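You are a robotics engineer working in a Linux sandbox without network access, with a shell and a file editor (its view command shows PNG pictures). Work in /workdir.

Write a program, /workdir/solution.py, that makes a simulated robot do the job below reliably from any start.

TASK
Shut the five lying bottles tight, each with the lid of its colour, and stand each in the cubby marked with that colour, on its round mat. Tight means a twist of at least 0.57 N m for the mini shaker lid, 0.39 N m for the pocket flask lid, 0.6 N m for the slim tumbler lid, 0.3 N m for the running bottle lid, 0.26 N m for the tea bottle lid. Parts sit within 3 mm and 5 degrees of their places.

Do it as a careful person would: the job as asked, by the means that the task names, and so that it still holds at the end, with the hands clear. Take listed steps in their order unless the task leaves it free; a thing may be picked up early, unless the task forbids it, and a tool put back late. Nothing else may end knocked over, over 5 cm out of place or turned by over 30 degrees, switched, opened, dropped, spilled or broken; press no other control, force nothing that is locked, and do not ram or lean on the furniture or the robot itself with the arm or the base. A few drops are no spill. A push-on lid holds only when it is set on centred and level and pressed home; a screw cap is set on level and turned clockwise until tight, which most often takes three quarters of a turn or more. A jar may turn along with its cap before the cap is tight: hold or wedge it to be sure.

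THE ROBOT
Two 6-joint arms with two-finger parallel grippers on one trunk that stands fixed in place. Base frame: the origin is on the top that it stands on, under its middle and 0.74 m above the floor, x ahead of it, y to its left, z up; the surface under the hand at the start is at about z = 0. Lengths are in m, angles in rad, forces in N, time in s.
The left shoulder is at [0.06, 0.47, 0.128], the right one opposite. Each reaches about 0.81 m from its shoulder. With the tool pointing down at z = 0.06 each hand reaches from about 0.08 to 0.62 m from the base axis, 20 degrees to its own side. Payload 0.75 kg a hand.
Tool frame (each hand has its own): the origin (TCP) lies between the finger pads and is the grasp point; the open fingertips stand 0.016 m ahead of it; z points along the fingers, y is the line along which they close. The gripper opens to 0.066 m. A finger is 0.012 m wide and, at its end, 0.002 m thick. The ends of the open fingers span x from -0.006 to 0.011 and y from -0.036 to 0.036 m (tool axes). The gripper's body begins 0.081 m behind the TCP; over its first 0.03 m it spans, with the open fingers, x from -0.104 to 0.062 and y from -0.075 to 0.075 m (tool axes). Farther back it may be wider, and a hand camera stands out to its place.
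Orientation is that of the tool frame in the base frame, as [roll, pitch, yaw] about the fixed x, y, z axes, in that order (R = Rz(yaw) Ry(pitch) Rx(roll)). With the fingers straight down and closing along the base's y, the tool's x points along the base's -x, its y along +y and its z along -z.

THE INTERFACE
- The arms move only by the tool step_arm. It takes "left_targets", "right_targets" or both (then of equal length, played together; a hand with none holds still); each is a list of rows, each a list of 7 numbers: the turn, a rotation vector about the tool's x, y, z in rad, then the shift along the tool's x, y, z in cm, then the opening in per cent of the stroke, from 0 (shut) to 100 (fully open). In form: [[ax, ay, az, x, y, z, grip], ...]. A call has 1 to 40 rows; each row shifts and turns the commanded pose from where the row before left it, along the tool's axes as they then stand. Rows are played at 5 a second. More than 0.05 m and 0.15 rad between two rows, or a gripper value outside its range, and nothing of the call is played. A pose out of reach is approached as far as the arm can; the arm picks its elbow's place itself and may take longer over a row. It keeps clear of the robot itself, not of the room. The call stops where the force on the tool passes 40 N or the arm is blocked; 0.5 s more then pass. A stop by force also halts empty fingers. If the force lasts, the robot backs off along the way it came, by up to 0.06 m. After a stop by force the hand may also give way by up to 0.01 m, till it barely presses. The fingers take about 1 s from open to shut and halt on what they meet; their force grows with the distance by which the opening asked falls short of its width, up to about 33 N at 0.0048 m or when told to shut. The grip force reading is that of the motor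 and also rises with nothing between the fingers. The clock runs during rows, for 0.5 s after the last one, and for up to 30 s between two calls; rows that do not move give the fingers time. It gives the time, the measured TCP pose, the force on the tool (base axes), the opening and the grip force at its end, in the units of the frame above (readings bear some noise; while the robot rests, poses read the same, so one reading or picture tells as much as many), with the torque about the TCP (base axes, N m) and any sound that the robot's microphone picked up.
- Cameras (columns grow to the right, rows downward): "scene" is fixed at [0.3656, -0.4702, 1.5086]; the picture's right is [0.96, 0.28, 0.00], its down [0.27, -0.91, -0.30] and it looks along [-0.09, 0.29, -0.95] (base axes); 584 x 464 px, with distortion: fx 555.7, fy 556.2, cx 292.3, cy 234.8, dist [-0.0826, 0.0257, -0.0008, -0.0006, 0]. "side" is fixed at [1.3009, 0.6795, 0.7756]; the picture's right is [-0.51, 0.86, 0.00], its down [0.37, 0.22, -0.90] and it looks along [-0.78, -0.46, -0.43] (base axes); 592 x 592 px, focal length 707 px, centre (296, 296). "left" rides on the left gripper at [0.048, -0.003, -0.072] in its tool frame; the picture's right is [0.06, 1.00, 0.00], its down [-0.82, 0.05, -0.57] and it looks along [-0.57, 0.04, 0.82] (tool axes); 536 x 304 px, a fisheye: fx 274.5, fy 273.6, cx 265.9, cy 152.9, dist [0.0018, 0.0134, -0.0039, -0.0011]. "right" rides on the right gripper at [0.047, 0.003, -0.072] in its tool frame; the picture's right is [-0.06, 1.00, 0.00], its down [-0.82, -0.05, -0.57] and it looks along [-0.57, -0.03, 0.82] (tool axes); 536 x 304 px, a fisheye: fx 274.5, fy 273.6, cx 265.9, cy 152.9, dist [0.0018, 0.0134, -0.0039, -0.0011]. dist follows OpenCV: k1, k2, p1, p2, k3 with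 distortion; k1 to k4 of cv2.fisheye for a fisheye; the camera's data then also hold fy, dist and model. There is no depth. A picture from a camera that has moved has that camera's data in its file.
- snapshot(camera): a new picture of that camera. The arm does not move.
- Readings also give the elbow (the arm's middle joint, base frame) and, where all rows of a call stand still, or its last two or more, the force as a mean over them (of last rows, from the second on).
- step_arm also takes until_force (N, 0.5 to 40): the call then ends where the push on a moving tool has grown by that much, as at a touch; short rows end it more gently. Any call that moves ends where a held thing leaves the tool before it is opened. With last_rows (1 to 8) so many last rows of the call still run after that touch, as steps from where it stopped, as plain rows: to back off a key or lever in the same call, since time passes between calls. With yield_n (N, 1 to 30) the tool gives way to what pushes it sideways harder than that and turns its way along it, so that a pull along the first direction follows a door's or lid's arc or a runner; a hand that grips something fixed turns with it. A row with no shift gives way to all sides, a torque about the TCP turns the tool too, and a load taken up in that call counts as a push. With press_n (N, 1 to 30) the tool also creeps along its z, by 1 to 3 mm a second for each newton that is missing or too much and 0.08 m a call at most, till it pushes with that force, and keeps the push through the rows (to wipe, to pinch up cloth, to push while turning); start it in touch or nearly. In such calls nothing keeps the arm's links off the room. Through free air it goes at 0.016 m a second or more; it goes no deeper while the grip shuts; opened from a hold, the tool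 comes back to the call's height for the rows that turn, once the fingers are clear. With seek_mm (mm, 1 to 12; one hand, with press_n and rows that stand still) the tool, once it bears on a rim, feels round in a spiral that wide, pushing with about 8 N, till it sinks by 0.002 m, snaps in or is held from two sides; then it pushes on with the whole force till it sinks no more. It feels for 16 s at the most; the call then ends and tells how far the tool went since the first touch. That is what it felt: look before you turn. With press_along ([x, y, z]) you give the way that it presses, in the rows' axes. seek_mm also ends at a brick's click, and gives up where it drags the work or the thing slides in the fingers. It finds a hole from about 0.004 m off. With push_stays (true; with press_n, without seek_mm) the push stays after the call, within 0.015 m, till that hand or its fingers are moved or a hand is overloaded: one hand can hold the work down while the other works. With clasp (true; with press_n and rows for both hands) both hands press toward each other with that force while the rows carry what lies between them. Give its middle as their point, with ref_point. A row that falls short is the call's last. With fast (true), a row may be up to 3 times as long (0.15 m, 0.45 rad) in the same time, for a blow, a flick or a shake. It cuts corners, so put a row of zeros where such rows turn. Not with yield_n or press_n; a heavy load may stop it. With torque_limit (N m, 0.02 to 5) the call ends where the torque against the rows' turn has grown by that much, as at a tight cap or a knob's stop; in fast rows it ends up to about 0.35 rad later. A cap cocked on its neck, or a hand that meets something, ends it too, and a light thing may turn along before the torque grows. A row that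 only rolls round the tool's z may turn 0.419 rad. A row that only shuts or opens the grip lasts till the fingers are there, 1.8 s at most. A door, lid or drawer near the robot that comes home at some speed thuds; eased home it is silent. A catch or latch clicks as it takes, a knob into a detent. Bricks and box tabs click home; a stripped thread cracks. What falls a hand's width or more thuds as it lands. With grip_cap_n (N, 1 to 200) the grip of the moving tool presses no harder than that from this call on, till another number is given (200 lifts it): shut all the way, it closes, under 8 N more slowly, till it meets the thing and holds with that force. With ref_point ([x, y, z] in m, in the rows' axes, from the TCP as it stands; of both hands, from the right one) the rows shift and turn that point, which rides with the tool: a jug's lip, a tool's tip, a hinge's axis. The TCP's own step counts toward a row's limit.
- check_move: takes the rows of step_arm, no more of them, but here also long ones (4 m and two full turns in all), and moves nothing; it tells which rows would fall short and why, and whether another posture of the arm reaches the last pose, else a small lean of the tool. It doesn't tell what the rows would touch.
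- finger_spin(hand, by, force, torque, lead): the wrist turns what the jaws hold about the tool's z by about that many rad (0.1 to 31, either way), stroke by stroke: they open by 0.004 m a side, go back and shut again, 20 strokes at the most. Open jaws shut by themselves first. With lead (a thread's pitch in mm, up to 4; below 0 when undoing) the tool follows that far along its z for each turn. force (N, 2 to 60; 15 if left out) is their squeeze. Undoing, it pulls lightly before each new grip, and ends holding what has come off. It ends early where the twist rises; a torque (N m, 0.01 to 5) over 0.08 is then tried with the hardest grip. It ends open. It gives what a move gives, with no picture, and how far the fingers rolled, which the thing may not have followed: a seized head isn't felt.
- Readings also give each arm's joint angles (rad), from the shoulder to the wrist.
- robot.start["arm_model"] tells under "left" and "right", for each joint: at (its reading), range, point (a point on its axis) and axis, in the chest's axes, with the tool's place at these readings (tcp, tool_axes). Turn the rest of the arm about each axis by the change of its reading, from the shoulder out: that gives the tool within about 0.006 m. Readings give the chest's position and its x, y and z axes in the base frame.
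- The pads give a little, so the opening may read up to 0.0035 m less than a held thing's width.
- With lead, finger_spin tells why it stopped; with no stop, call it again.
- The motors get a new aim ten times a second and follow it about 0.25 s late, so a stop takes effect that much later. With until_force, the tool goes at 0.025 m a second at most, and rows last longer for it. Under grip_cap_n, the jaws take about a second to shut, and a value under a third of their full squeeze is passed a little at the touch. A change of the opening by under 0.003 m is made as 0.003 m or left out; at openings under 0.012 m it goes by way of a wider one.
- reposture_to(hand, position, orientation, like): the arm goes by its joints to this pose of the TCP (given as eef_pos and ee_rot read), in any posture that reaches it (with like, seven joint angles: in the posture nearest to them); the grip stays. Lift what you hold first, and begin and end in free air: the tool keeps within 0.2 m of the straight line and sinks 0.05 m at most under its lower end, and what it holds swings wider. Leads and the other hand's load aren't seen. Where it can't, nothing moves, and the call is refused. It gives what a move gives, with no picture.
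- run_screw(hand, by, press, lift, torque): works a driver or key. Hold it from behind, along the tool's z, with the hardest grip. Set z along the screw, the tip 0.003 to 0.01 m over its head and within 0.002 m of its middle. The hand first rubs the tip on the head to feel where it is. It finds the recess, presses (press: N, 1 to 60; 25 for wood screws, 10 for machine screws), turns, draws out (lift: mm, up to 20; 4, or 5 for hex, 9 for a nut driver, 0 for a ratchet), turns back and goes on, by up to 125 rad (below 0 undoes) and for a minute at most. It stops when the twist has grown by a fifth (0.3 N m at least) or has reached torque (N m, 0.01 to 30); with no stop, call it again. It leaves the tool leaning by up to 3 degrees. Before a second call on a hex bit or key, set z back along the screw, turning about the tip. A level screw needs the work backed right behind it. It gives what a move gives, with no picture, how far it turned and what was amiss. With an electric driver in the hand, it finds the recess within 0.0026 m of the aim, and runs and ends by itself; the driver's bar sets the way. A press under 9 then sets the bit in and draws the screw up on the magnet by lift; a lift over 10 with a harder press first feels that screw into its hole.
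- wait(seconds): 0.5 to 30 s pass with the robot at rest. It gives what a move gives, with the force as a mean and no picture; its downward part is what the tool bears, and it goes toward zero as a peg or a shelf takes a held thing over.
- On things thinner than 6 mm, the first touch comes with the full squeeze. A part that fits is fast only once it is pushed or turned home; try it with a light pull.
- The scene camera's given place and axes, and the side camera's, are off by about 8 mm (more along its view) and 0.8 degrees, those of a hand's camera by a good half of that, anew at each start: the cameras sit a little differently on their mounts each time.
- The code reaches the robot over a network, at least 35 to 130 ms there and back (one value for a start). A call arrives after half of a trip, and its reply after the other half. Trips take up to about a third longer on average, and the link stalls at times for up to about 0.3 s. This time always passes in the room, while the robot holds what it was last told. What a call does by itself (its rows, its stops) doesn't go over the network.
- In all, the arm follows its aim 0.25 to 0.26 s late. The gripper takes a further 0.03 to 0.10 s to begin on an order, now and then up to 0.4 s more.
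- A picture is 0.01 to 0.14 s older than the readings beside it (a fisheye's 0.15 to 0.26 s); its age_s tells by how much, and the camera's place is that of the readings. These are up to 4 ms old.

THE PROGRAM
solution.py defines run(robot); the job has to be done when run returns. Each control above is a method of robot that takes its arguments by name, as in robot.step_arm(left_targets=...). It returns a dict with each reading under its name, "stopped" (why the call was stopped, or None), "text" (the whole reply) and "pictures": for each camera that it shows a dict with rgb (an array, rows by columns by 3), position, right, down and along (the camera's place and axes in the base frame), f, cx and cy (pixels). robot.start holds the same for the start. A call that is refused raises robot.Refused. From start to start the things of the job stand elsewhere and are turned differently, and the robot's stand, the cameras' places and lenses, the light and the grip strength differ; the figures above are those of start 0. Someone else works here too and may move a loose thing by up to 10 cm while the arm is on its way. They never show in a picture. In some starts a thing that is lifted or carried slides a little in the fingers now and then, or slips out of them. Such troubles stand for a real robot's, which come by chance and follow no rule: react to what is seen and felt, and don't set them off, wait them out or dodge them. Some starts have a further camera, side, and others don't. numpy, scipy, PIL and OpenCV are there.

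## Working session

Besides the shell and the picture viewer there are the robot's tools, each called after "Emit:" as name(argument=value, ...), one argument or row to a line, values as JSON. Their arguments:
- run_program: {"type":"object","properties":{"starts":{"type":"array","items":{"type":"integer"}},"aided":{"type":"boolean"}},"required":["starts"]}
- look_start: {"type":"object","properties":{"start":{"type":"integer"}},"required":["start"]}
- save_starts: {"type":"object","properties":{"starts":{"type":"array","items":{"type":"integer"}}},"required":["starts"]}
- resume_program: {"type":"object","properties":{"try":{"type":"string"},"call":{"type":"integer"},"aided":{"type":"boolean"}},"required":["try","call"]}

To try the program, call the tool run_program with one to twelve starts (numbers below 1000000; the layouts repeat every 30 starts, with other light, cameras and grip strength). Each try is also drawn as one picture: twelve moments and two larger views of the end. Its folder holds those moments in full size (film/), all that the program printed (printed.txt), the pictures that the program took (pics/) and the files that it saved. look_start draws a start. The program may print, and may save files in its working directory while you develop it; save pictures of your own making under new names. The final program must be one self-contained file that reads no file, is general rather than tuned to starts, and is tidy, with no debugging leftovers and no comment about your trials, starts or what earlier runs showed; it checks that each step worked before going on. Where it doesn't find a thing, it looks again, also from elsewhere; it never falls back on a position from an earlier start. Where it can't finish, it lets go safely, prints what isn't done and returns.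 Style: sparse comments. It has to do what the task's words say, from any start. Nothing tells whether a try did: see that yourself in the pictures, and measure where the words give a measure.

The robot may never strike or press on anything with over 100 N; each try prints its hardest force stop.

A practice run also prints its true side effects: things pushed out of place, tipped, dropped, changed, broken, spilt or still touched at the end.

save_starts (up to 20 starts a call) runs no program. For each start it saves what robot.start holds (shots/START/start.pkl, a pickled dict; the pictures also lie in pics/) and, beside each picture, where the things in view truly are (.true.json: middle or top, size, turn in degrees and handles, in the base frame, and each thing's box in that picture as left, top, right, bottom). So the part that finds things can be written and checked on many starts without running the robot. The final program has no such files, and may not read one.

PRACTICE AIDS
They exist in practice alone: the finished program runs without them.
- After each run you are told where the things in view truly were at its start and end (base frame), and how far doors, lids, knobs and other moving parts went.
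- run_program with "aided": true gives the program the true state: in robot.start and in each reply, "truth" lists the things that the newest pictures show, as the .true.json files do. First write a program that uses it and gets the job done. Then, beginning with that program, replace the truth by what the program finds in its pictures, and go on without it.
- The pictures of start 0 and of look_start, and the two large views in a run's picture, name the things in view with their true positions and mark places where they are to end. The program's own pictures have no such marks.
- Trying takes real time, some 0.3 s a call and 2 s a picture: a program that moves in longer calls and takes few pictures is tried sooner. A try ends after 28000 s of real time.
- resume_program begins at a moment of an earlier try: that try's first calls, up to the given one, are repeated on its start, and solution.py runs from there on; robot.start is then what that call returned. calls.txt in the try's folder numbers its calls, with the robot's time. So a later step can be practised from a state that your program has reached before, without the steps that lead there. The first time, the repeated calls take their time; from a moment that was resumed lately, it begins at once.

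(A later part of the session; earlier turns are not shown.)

View /workdir/pics/m.png

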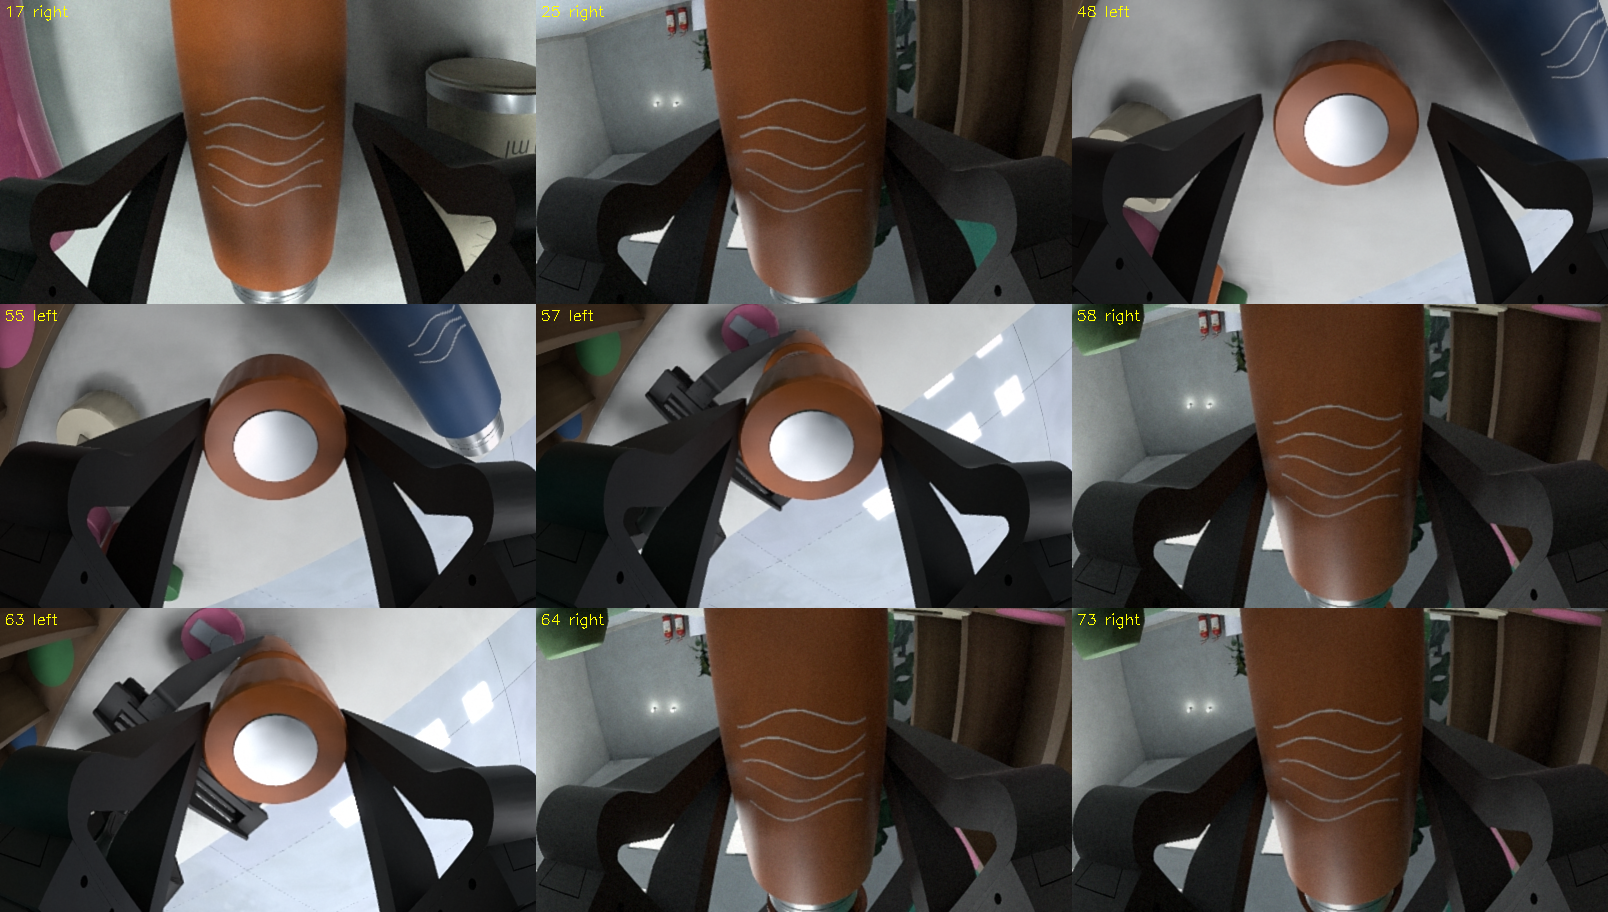

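```bash
cd /workdir; ls src dev runs; wc -l src/*.py; cat src/10_geometry.py
```

```text
dev:
__pycache__
aid.py
ba.py
base.py
build.py
cam0.py
carve.py
core.py
ex1.py
ff.py
fing.npy
fing.py
fric.py
hull.pkl
jl.py
ke.py
mont.py
par.pkl
poses6.pkl
show.py
sidepics.pkl
t1.py
t2.py
t3.py
t4.py
t5.py
t6.py
t7.py
t8.py
vis.py

runs:
002_start1
004_start0
005_start6
006_start0
007_start0
008_start0
009_start0
010_start0

src:
10_geometry.py
20_vision.py
30_world.py
40_motion.py
  142 src/10_geometry.py
  282 src/20_vision.py
  160 src/30_world.py
  227 src/40_motion.py
  811 total
"""Screws the matching lid onto each of five lying bottles and stands it in the cubby of its colour."""
import itertools

import cv2
import numpy as np
from scipy.spatial.distance import cdist
from scipy.spatial.transform import Rotation

DEG = np.pi / 180
SIDE = {'left': 1, 'right': -1}
OTHER = {'left': 'right', 'right': 'left'}
X, Y, Z = np.eye(3)


# ---------------------------------------------------------------- geometry

def unit(v):
    return v / np.maximum(np.linalg.norm(v, axis=-1, keepdims=True), 1e-12)


def rotation(vector):
    return Rotation.from_rotvec(vector).as_matrix()


def rotvec(R):
    return Rotation.from_matrix(R).as_rotvec()


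def pose(R, p):
    T = np.eye(4)
    T[:3, :3], T[:3, 3] = R, p
    return T


def shift(p):
    return pose(np.eye(3), p)


def turn(axis, angle):
    """Turn about axis 0, 1 or 2; an array of angles gives a stack of poses."""
    i, j = (axis + 1) % 3, (axis + 2) % 3
    T = np.tile(np.eye(4), np.shape(angle) + (1, 1))
    T[..., i, i] = T[..., j, j] = np.cos(angle)
    T[..., j, i] = np.sin(angle)
    T[..., i, j] = -np.sin(angle)
    return T


def inverse(T):
    return pose(T[:3, :3].T, -T[:3, :3].T @ T[:3, 3])


def apply(T, points):
    return np.asarray(points) @ T[:3, :3].T + T[:3, 3]


def between(A, B, share):
    R = A[:3, :3] @ rotation(share * rotvec(A[:3, :3].T @ B[:3, :3]))
    return pose(R, A[:3, 3] + share * (B[:3, 3] - A[:3, 3]))


def apart(A, B):
    return np.linalg.norm(B[:3, 3] - A[:3, 3]), np.linalg.norm(rotvec(A[:3, :3].T @ B[:3, :3]))


def angle_between(a, b):
    return np.arccos(np.clip(unit(a) @ unit(b), -1, 1))


def aim(p, yaw, pitch, roll=0.0):
    """Tool pose at p that heads toward yaw and dips by pitch; at roll 0 its camera is underneath."""
    return shift(p) @ turn(2, yaw) @ turn(1, np.pi / 2 + pitch) @ turn(2, roll)


# ---------------------------------------------------------------- kinematics

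UPPER_ARM = np.array([0.05955, 0, 0.3])
FOREARM, HAND = 0.3, 0.1997
JOINT_AXIS = (2, 1, 1, 2, 1, 2)
LOW = np.array([-3.054, -1.815, 0.035, -3.054, 0.25, -3.054])  # the wrist keeps to one side of straight
HIGH = np.array([3.054, 1.221, 3.106, 3.054, 2.199, 3.054])
LINKS = [shift(p) for p in ([0, 0, 0], [0, 0, 0], UPPER_ARM, [0, 0, 0], [0, 0, FOREARM], [0, 0, HAND])]


def shoulder(side):
    return np.array([0.06, 0.47 * SIDE[side], 0.128])


def joint_signs(side):
    return np.where(np.equal(JOINT_AXIS, 2), -SIDE[side], 1)


def link_frames(side, q):
    """Frames of the six links, the tool last, for one posture or a stack of them."""
    q = np.asarray(q) * joint_signs(side)
    T, frames = shift(shoulder(side)), []
    for j in range(6):
        T = T @ LINKS[j] @ turn(JOINT_AXIS[j], q[..., j])
        frames.append(T)
    return np.stack(frames, -3)


def forward(side, q):
    return link_frames(side, q)[..., 5, :, :]


def joint_screws(side, q):
    """One column a joint: the turn that it gives and the speed of the point at the base origin."""
    F = link_frames(side, q)
    axes = F[range(6), :3, JOINT_AXIS] * joint_signs(side)[:, None]
    return np.c_[axes, np.cross(F[:, :3, 3], axes)].T


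def solve_joints(side, T):
    """Elbow-up joint angles for a tool pose or a stack of them; NaN where it is out of reach."""
    wrist = T[..., :3, 3] - HAND * T[..., :3, 2] - shoulder(side)
    heading = np.arctan2(wrist[..., 1], wrist[..., 0])
    span, upper = np.linalg.norm(wrist, axis=-1), np.linalg.norm(UPPER_ARM)
    crank = np.arctan2(UPPER_ARM[0], UPPER_ARM[2])
    with np.errstate(invalid='ignore'):
        lift = (np.arccos(wrist[..., 2] / span) - crank
                - np.arccos((upper ** 2 + span ** 2 - FOREARM ** 2) / (2 * upper * span)))
        bend = crank + np.arccos((span ** 2 - upper ** 2 - FOREARM ** 2) / (2 * upper * FOREARM))
    M = np.swapaxes(turn(2, heading) @ turn(1, lift + bend), -1, -2) @ T
    q = [heading, lift, bend, np.arctan2(M[..., 1, 2], M[..., 0, 2]),
         np.arccos(np.clip(M[..., 2, 2], -1, 1)), np.arctan2(M[..., 2, 1], -M[..., 2, 0])]
    return np.stack(q, -1) * joint_signs(side)


def read_pose(reading, side):
    return pose(Rotation.from_euler('xyz', reading[side + '_ee_rot']).as_matrix(), reading[side + '_eef_pos'])


def read_joints(reading, side):
    """Joint angles, sharpened by the tool pose, which is read more finely."""
    q = np.delete(np.array(reading[side + '_joint angles'], float), 2)
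    T, F, S = read_pose(reading, side), forward(side, q), joint_screws(side, q)
    J = np.r_[S[:3] / 7e-4, (S[3:] + np.cross(S[:3].T, F[:3, 3]).T) / 1e-4, np.eye(6) / 1e-3]
    miss = np.r_[rotvec(T[:3, :3] @ F[:3, :3].T) / 7e-4, (T[:3, 3] - F[:3, 3]) / 1e-4, np.zeros(6)]
    return q + np.linalg.lstsq(J, miss, rcond=None)[0]
```

```bash
cd /workdir; cat src/20_vision.py src/30_world.py
```

```text
# ---------------------------------------------------------------- pictures

# hue and its half range in degrees, least and most chroma, least and most brightness against the table
TINTS = {
    'blue': (234, 19, 0.33, 9, 0.08, 1.1),
    'green': (170, 19, 0.2, 9, 0.06, 9),
    'orange': (52, 16, 0.58, 9, 0.12, 9),
    'pink': (-2, 24, 0.16, 9, 0.08, 9),
    'cream': (78, 24, 0.075, 0.27, 0.36, 9),
    'wood': (61, 22, 0.2, 0.62, 0.05, 0.85),
}


def band(x, low, high, soft):
    return np.clip(np.minimum(x - low, high - x) / soft + 0.5, 0, 1)


def likeness(rgb, tint):
    """How much white-balanced colours look like a tint, from 0 to 1."""
    log = np.log(np.maximum(rgb, 0) + 0.03)
    a, b = log[..., 0] - log[..., 1], (log[..., 0] + log[..., 1]) / 2 - log[..., 2]
    chroma, bright = np.hypot(a, b), rgb.max(-1)
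    if tint == 'black':
        return band(bright, -1, 0.36, 0.1) * band(chroma * (bright + 0.03), -1, 0.042, 0.02)
    if tint == 'grey':
        return band(bright, 0.5, 9, 0.1) * band(chroma, -1, 0.06, 0.03)
    hue, spread, c0, c1, v0, v1 = TINTS[tint]
    off = (np.arctan2(b, a) / DEG - hue + 180) % 360 - 180
    return band(off, -spread, spread, 10) * band(chroma, c0, c1, c0 / 2) * band(bright, v0, v1, v0 / 2)


class View:
    """A picture with its lens; points are given in the camera's frame."""

    def __init__(self, picture, white=None):
        self.rgb, self.f = picture['rgb'], picture['f']
        self.K = np.array([[self.f, 0, picture['cx']], [0, picture.get('fy', self.f), picture['cy']], [0, 0, 1]])
        self.dist = np.array(picture.get('dist', np.zeros(5)), float)
        self.fisheye = picture.get('model') == 'fisheye'
        u, _, v = np.linalg.svd(np.array([picture['right'], picture['down'], picture['along']]).T)
        self.stated = pose(u @ v, picture['position'])
        self.white = self.table_grey() if white is None else white
        self.image = (self.rgb / self.white).astype(np.float32)

    def table_grey(self):
        spots = np.mgrid[0.28:0.46:0.01, -0.5:0.5:0.01, 0:1].reshape(3, -1).T
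        px = self.project(apply(inverse(self.stated), spots))
        px = px[self.inside(px)].round().astype(int)
        colours = self.rgb[px[:, 1], px[:, 0]].astype(float)
        level = colours.min(1)
        return np.median(colours[level > 0.6 * np.percentile(level, 80)], 0)

    def inside(self, px):
        return ((px >= 1) & (px <= np.array(self.rgb.shape[1::-1]) - 2)).all(-1)

    def project(self, points):
        k, xy, z = self.dist, points[..., :2], points[..., 2:]
        if self.fisheye:
            theta = np.arctan2(np.linalg.norm(xy, axis=-1, keepdims=True), z)
            xy = unit(xy) * np.where(theta < 1.5, theta * np.polyval([*k[3::-1], 1], theta ** 2), 9)
        else:
            xy = np.clip(xy / np.maximum(z, 1e-3), -2, 2)
            r2 = (xy ** 2).sum(-1, keepdims=True)
            xy = xy * (np.polyval([k[4], k[1], k[0], 1], r2) + 2 * (xy @ k[[3, 2]])[..., None]) + r2 * k[[3, 2]]
        return xy * np.diag(self.K)[:2] + self.K[:2, 2]

    def rays(self, px):
        lens = cv2.fisheye if self.fisheye else cv2
        xy = lens.undistortPoints(np.asarray(px, float).reshape(-1, 1, 2), self.K, self.dist)[:, 0]
        return unit(np.c_[xy, np.ones(len(xy))])

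    def across(self, points, normals, offsets):
        """Colours at pixel offsets along the normals of points, and whether they lie in the picture."""
        px = self.project(unit(points)[:, None] + np.asarray(offsets)[:, None] / self.f * normals[:, None])
        px = px.astype(np.float32)
        return cv2.remap(self.image, px[..., 0], px[..., 1], cv2.INTER_LINEAR), self.inside(px)

    def edges(self, points, normals, tint, reach):
        """How many pixels the border of a tint lies outside each point, and how sure that is."""
        offsets = np.arange(-reach - 3, reach + 3.1, 0.5)
        colours, seen = self.across(points, normals, offsets)
        count = len(offsets) - 12

        def mean(first, last):
            return sum(colours[:, k:k + count] for k in range(first, last)) / (last - first)

        inner, outer = mean(0, 4), mean(9, 13)
        sure = likeness(inner, tint) * (1 - likeness(outer, tint)) * (seen[:, :count] & seen[:, 12:])
        step = inner - outer
        # against the table, shadows blur the step in brightness, so lean on the step in colour
        shade = {'black': 0, 'cream': 0.85}.get(tint, 0.5) * (outer.mean(-1, keepdims=True) > 0.45)
        contrast = step - shade * step.mean(-1, keepdims=True)
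        full = np.maximum((step * contrast).sum(-1), 1e-4)
        sharp = ((mean(4, 6) - mean(7, 9)) * contrast).sum(-1) / full
        score = sure * sharp.clip(0, 1) * np.linalg.norm(contrast, axis=-1) ** 0.5
        i = np.arange(len(points))
        j = np.argmax(score * np.exp(-0.7 * (offsets[6:-6] / reach) ** 2), 1)
        near = colours[i[:, None], j[:, None] + np.arange(3, 10)] - outer[i, j, None]
        covered = ((near * contrast[i, j, None]).sum(-1) / full[i, j, None]).clip(-0.15, 1.15)
        sure = sure[i, j] * (sharp[i, j] > 0.3)
        if tint != 'black':
            sure = sure * (1 - likeness(outer[i, j], 'black'))
        return offsets[j + 6] + (covered.sum(1) - 3.5) / 2, sure


# ---------------------------------------------------------------- shapes
# outline(eye, f) lists (tint, points, outward normals) of the colour borders seen from eye

def outward(points, tangents, away, eye):
    normals = unit(np.cross(tangents, points - eye))
    return normals * np.sign((normals * away).sum(1))[:, None]


class Solid:
    """A body of revolution about z. Profile rows: radius, height, 1 if coloured up to the next row."""

    def __init__(self, tint, profile):
        self.tint, self.profile = tint, np.array(profile, float)
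        self.radius, self.height = self.profile[:, :2].max(0)
        self.middle = Z * self.height / 2

    def hit(self, eye, rays):
        """For each ray: whether it first meets a coloured face, and how far off it meets any."""
        depth, coloured = np.full(len(rays), np.inf), np.zeros(len(rays))
        for (r0, h0, colour), (r1, h1, _) in zip(self.profile, self.profile[1:]):
            with np.errstate(all='ignore'):
                if h0 == h1:
                    t = (h0 - eye[2]) / rays[:, 2]
                    r = np.linalg.norm(eye[:2] + t[:, None] * rays[:, :2], axis=1)
                    meets = [(t, (r - r0) * (r - r1) <= 0)]
                else:
                    k = (r1 - r0) / (h1 - h0)
                    r = r0 + k * (eye[2] - h0)
                    a = (rays ** 2) @ [1, 1, -k * k]
                    b = rays @ [eye[0], eye[1], -r * k]
                    root = np.sqrt(b * b - a * (eye[:2] @ eye[:2] - r * r))
                    meets = [(t, np.abs(eye[2] + t * rays[:, 2] - (h0 + h1) / 2) <= abs(h1 - h0) / 2)
                             for t in ((-b - root) / a, (-b + root) / a)]
                for t, on_face in meets:
                    first = on_face & (t > 0) & (t < depth)
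                    depth[first], coloured[first] = t[first], colour
        return coloured, depth

    def outline(self, eye, f):
        step = 5 * np.linalg.norm(eye - self.middle) / f
        points, tangents = [], []
        for (r0, h0, colour), (r1, h1, _) in zip(self.profile, self.profile[1:]):
            if r0 > 0:
                a = np.linspace(0, 2 * np.pi, int(np.clip(2 * np.pi * r0 / step, 24, 90)), endpoint=False) + 0.01
                points.append(np.c_[r0 * np.cos(a), r0 * np.sin(a), h0 + 0 * a])
                tangents.append(np.c_[-np.sin(a), np.cos(a), 0 * a])
            if h0 == h1 or not colour:
                continue
            graze = (r0 + (r1 - r0) / (h1 - h0) * (eye[2] - h0)) / max(np.hypot(*eye[:2]), 1e-9)
            if abs(graze) < 1:
                count = int(np.clip(abs(h1 - h0) / step, 1, 40))
                for a in np.arctan2(eye[1], eye[0]) + np.array([1, -1]) * np.arccos(graze):
                    radial = np.array([np.cos(a), np.sin(a), 0])
                    run = (r1 - r0) * radial + (h1 - h0) * Z
                    points.append(r0 * radial + h0 * Z + (np.arange(count)[:, None] + 0.5) / count * run)
                    tangents.append(np.tile(run, (count, 1)))
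        points = np.vstack(points)
        rays = unit(points - eye)
        normals = unit(np.cross(np.vstack(tangents), rays))
        probes = np.vstack([rays + px / f * normals for px in (-2.5, -0.01, 0.01, 2.5)])
        a, b, c, d = self.hit(eye, probes)[0].reshape(4, -1)
        border = (a == b) & (b != c) & (c == d)
        return [(self.tint, points[border], (normals * (b - c)[:, None])[border])]

    def distance(self, points):
        d = np.stack([np.hypot(points[..., 0], points[..., 1]) - self.radius,
                      np.abs(points[..., 2] - self.height / 2) - self.height / 2], -1)
        return np.linalg.norm(d.clip(0), axis=-1) + d.max(-1).clip(max=0)

    def spheres(self):
        r = min(self.radius, self.height / 2)
        core = [(0, 0, h, r) for h in np.linspace(r, self.height - r, int(self.height / r))]
        rims = [((self.radius - 0.005) * np.cos(a), (self.radius - 0.005) * np.sin(a), h, 0.005)
                for a in np.arange(8) * np.pi / 4 for h in (0.005, self.height - 0.005)]
        return np.array(core + rims)


class Fingers:
    """The straight edges of the two fingers in the tool's frame."""
    CORNERS = np.array([[8.7, 0.2, 17.3], [-1.1, -0.2, 16.3], [-25.7, 6.7, -50], [18.7, 24.6, -35]]) / 1000
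    middle = np.zeros(3)

    def __init__(self, width):
        self.width = width

    def outline(self, eye, f):
        found = []
        for mirror in (1, -1):
            P = (self.CORNERS + Y * self.width / 2) * [1, mirror, 1]
            for i, j, count in ((0, 1, 8), (1, 2, 20), (0, 3, 20)):
                points = np.linspace(P[i], P[j], count + 5)[2:-3]
                found.append((points, outward(points, P[j] - P[i], points - P.mean(0), eye)))
        return [('black', *map(np.vstack, zip(*found)))]


class Rack:
    """The row of cubbies; its origin is on the table under the middle mat, x out of the openings."""
    PITCH, MAT, FLOOR, TOP, BOARD = 0.12785, 0.038, 0.012, 0.234, 0.012
    BACK, FRONT, LIP, HALF = -0.0565, 0.0355, 0.048, 0.3255
    TAG_HALF, TAG_DEPTH = 0.035, 0.0327
    middle = np.zeros(3)

    def __init__(self, order):
        self.order = order
        walls = [((self.BACK, y - self.BOARD / 2, 0), (self.FRONT, y + self.BOARD / 2, self.TOP))
                 for y in (np.arange(6) - 2.5) * self.PITCH]
        self.boxes = np.array(walls + [
            ((self.BACK, -self.HALF, 0), (self.LIP, self.HALF, self.FLOOR)),
            ((self.BACK, -self.HALF, self.TOP - self.BOARD), (self.FRONT, self.HALF, self.TOP)),
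            ((self.BACK, -self.HALF, 0), (self.BACK + self.BOARD, self.HALF, self.TOP))])

    def mat(self, tint):
        return np.array([0, (self.order.index(tint) - 2) * self.PITCH, self.FLOOR])

    def depth(self, eye, rays):
        with np.errstate(all='ignore'):
            t = (self.boxes - eye) / rays[:, None, None]
        enter, leave = t.min(2).max(-1), t.max(2).min(-1)
        return np.where((enter < leave) & (enter > 0), enter, np.inf).min(1)

    def outline(self, eye, f):
        found = []
        a = np.arange(40) * np.pi / 20
        ring = np.c_[np.cos(a), np.sin(a), 0 * a]
        k = np.linspace(-0.8, 0.8, 6)
        tag = np.r_[np.c_[0 * k - 1, k, 0 * k], np.c_[k, 0 * k + 1, 0 * k], np.c_[k, 0 * k - 1, 0 * k]]
        for tint in self.order:
            points = self.mat(tint) + self.MAT * ring
            free = np.all([self.depth(eye, unit(p - eye)) > np.linalg.norm(p - eye, axis=1) - 0.003
                           for p in (points, points + 0.005 * ring)], 0)
            found.append((tint, points[free], outward(points, np.cross(Z, ring), ring, eye)[free]))
            if eye[2] > self.TOP + 0.05:
                centre = [self.FRONT - self.TAG_DEPTH / 2, self.mat(tint)[1], self.TOP]
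                points, away = centre + tag * [self.TAG_DEPTH / 2, self.TAG_HALF, 0], np.trunc(tag)
                found.append((tint, points, outward(points, np.cross(Z, away), away, eye)))
        lines = [((x, -self.HALF, z), (x, self.HALF, z), 40) for x, z in (
            (self.LIP, 0), (self.LIP, self.FLOOR), (self.BACK, 0), (self.BACK, self.TOP), (self.FRONT, self.TOP))]
        for y in (-self.HALF, self.HALF):
            lines += [((self.BACK, y, z), (self.FRONT, y, z), 8) for z in (0, self.TOP)]
            lines += [((x, y, 0), (x, y, self.TOP), 8) for x in (self.BACK, self.FRONT)]
        points = np.vstack([np.linspace(p, q, n + 2)[1:-1] for p, q, n in lines])
        rays = unit(points - eye)
        normals = unit(np.cross(np.vstack([np.tile(np.subtract(q, p), (n, 1)) for p, q, n in lines]), rays))
        b, c = (np.isfinite(self.depth(eye, rays + px / f * normals)) for px in (-0.4, 0.4))
        return found + [('wood', points[b != c], (normals * (1.0 * b - c)[:, None])[b != c])]

    def distance(self, points):
        d = np.abs(points[..., None, :] - self.boxes.mean(1)) - np.ptp(self.boxes, axis=1) / 2
        return (np.linalg.norm(d.clip(0), axis=-1) + d.max(-1).clip(max=0)).min(-1)


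class Model:
    """Sizes of one bottle and its lid, given in mm, and the twist that shuts it."""
    NECK, FOOT = 0.0206, 0.0078

    def __init__(self, name, tint, twist, steel, sizes):
        self.name, self.tint, self.twist = name, tint, twist
        r, neck, length, slope, lid_r, lid_h, cover = np.array(sizes) / 1000
        self.neck, self.seat = neck, length - cover
        bare = 0 if steel else 1
        foot = [(0, 0, 0), (r, 0, 0), (r, self.FOOT, 1)] if steel else [(0, 0, 1), (r, 0, 1)]
        body = foot + [(r, length - self.NECK - slope, 1), (neck, length - self.NECK, bare)]
        lid = [(lid_r, 0, 1), (lid_r, lid_h - 0.0012, 1), (lid_r - 0.0012, lid_h, 1), (0, lid_h, 1)]
        self.bottle = Solid(tint, body + [(neck, length, bare), (0, length, bare)])
        self.lid = Solid(tint, [(0, 0, 1)] + lid)
        self.shut = Solid(tint, body + [(neck, self.seat, 1)] + [(a, h + self.seat, c) for a, h, c in lid])


# radius, neck radius, length, shoulder height, lid radius, lid height, depth of the neck in the shut lid
MODELS = {m.tint: m for m in (
    Model('mini shaker', 'pink', 0.57, False, (26.4, 22.9, 145, 2, 28.3, 23.2, 18)),
    Model('pocket flask', 'blue', 0.39, True, (23.65, 19.3, 158.3, 3.3, 23.55, 32.5, 18)),
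    Model('slim tumbler', 'cream', 0.6, True, (27.2, 23.3, 135.5, 3.4, 27.5, 26, 18)),
    Model('running bottle', 'green', 0.3, False, (25.5, 16.1, 158, 13.7, 21.6, 25.9, 18)),
    Model('tea bottle', 'orange', 0.26, True, (25.6, 20.75, 150.1, 3.5, 25, 28.5, 18)))}


# ---------------------------------------------------------------- estimate of the scene

def about(point):
    """Maps a twist about the base origin to the same twist about point."""
    M = np.eye(6)
    M[3:, :3] = np.cross(point, np.eye(3))
    return M


class Belief:
    """Mean and covariance of all that is estimated."""

    def __init__(self):
        self.x, self.P = np.zeros(0), np.zeros((0, 0))

    def add(self, sigma):
        slots = len(self.x) + np.arange(len(sigma))
        self.x, self.P = np.pad(self.x, (0, len(sigma))), np.pad(self.P, (0, len(sigma)))
        self.loosen(slots, sigma)
        return slots

    def loosen(self, slots, sigma, keep=1.0):
        keep = np.broadcast_to(keep, len(slots))
        self.x[slots] *= keep
        self.P[slots] *= keep[:, None]
        self.P[:, slots] *= keep
        self.P[slots, slots] += np.square(sigma)


class Frame:
    """An uncertain pose, fixed in the room or riding on a parent; sigma lists three turns, then three shifts."""

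    def __init__(self, belief, T, sigma, parent=None, shape=None):
        self.belief, self.slots, self.shape = belief, belief.add(np.zeros(6)), shape
        self.put(T, sigma, parent)

    def put(self, T, sigma, parent=None):
        self.rest, self.parent = T, parent
        self.belief.loosen(self.slots, sigma, 0.0)

    def loosen(self, sigma):
        self.belief.loosen(self.slots, sigma)

    @property
    def local(self):
        x = self.belief.x[self.slots]
        return pose(rotation(x[:3]) @ self.rest[:3, :3], self.rest[:3, 3] + x[3:])

    @property
    def T(self):
        return self.parent.T @ self.local if self.parent else self.local

    def motion(self):
        """The twist of this frame for a change of each estimated number."""
        J = self.parent.motion() if self.parent else np.zeros((6, len(self.belief.x)))
        R = self.parent.T[:3, :3] if self.parent else np.eye(3)
        J[:, self.slots] += about(-self.T[:3, 3]) @ np.kron(np.eye(2), R)
        return J


class Linkage:
    """Where an arm truly is: its readings plus fixed offsets, the play of the gears and a rest that wanders."""
    OFFSET = np.array([0.6, 1, 1, 1.5, 2, 3]) * DEG
    WANDER = np.array([0.12, 0.12, 0.15, 0.15, 0.2, 0.2]) * DEG
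    PLAY = np.array([0.3, 0, 0, 0, 0, 0]) * DEG
    PLAY_SIGMA = np.array([0.15, 0.1, 0.1, 0.15, 0.15, 0.2]) * DEG

    def __init__(self, belief, side, reading):
        self.belief, self.side = belief, side
        self.offset, self.wander, self.play = (belief.add(s) for s in (self.OFFSET, self.WANDER, self.PLAY_SIGMA))
        belief.x[self.play] = self.PLAY
        self.read, self.flank = read_joints(reading, side), np.zeros(6)
        self.width = reading[side + '_width']

    def advance(self, postures):
        for q in postures:
            step = q - self.read
            self.flank = np.clip(self.flank + step / (0.3 * DEG), -1, 1)
            keep = np.exp(-np.abs(step) / 0.15 - np.abs(step[:5]).sum() / 0.6)
            self.belief.loosen(self.wander, self.WANDER * np.sqrt(1 - keep ** 2), keep)
            self.read = q

    @property
    def error(self):
        x = self.belief.x
        return x[self.offset] + x[self.wander] - self.flank * x[self.play]

    @property
    def q(self):
        return self.read + self.error

    @property
    def T(self):
        return forward(self.side, self.q)

    def motion(self):
        J, screws = np.zeros((6, len(self.belief.x))), joint_screws(self.side, self.q)
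        J[:, self.offset] = J[:, self.wander] = screws
        J[:, self.play] = -screws * self.flank
        return J


class Sighting:
    """The colour borders of one thing as measured in one picture."""
    NOISE, SWELL = 0.5, 0.3
    MISFIT = np.array([0.1 * DEG] * 3 + [0.00015] * 3)

    def __init__(self, view, camera, thing, reach=None):
        belief, Tc, To = thing.belief, camera.T, thing.T
        M, centre = inverse(Tc) @ To, apply(To, thing.shape.middle)
        self.J = about(centre) @ (thing.motion() - camera.motion())
        parts = []
        for tint, points, normals in thing.shape.outline(inverse(M)[:3, 3], view.f):
            points, normals = apply(M, points), normals @ M[:3, :3].T
            seen = view.inside(view.project(points))
            if seen.any():
                parts.append((tint, points[seen], normals[seen]))
        self.count = sum(len(p) for _, p, _ in parts)
        if self.count < 6:
            self.count = 0
            return
        points, normals = (np.vstack([part[k] for part in parts]) for k in (1, 2))
        pull = normals @ Tc[:3, :3].T * view.f / np.linalg.norm(points, axis=1, keepdims=True)
        self.A = np.c_[np.cross(apply(Tc, points) - centre, pull), pull]
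        spread = np.sqrt(np.einsum('ij,jk,ik->i', self.A, self.J @ belief.P @ self.J.T, self.A).max())
        self.reach = reach or float(np.clip(3 * spread + 2, 4, 45))
        self.miss, self.sure = map(np.concatenate, zip(*[view.edges(p, n, t, self.reach) for t, p, n in parts]))
        inner, _ = view.across(points, normals, [-3])
        self.support = self.sure @ (np.abs(self.miss) < 1.2)
        self.against = (likeness(inner[:, 0], 'grey') * (self.sure < 0.3)).sum() + self.sure @ (np.abs(self.miss) > 2)
        self.pixels = view.project(points)

    def information(self, change, scale):
        weight = self.sure / (1 + ((self.miss - self.A @ (self.J @ change)) / scale) ** 2) / max(self.NOISE, scale / 2) ** 2
        A = np.c_[self.A, self.miss]
        swell = weight @ A
        N = A.T @ (weight[:, None] * A) - np.outer(swell, swell) / (weight.sum() + self.SWELL ** -2)
        N = np.linalg.solve(np.eye(6) + N[:6, :6] * self.MISFIT ** 2, N[:6])
        return self.J.T @ N[:, :6] @ self.J, self.J.T @ N[:, 6]


def fit(view, camera, things):
    """Moves the belief till the things' outlines match the picture; gives the sightings and the new covariance."""
    belief = camera.belief
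    prior, P = belief.x.copy(), belief.P
    sightings = {t: s for t in things for s in [Sighting(view, camera, t)] if s.count}
    settled = 0
    while sightings and settled < 2:
        settled += all(s.reach <= 4 for s in sightings.values())
        change = np.zeros(len(prior))
        for share in (0.5, 0.25, 0.15):
            H, g = map(sum, zip(*[s.information(change, share * s.reach) for s in sightings.values()]))
            P = np.linalg.solve(np.eye(len(prior)) + belief.P @ H, belief.P)
            change = prior + P @ (g + H @ (belief.x - prior)) - belief.x
        belief.x += change
        sightings = {t: s for t, old in sightings.items()
                     for s in [Sighting(view, camera, t, max(4.0, 0.6 * old.reach))] if s.count}
    return sightings, (P + P.T) / 2
```

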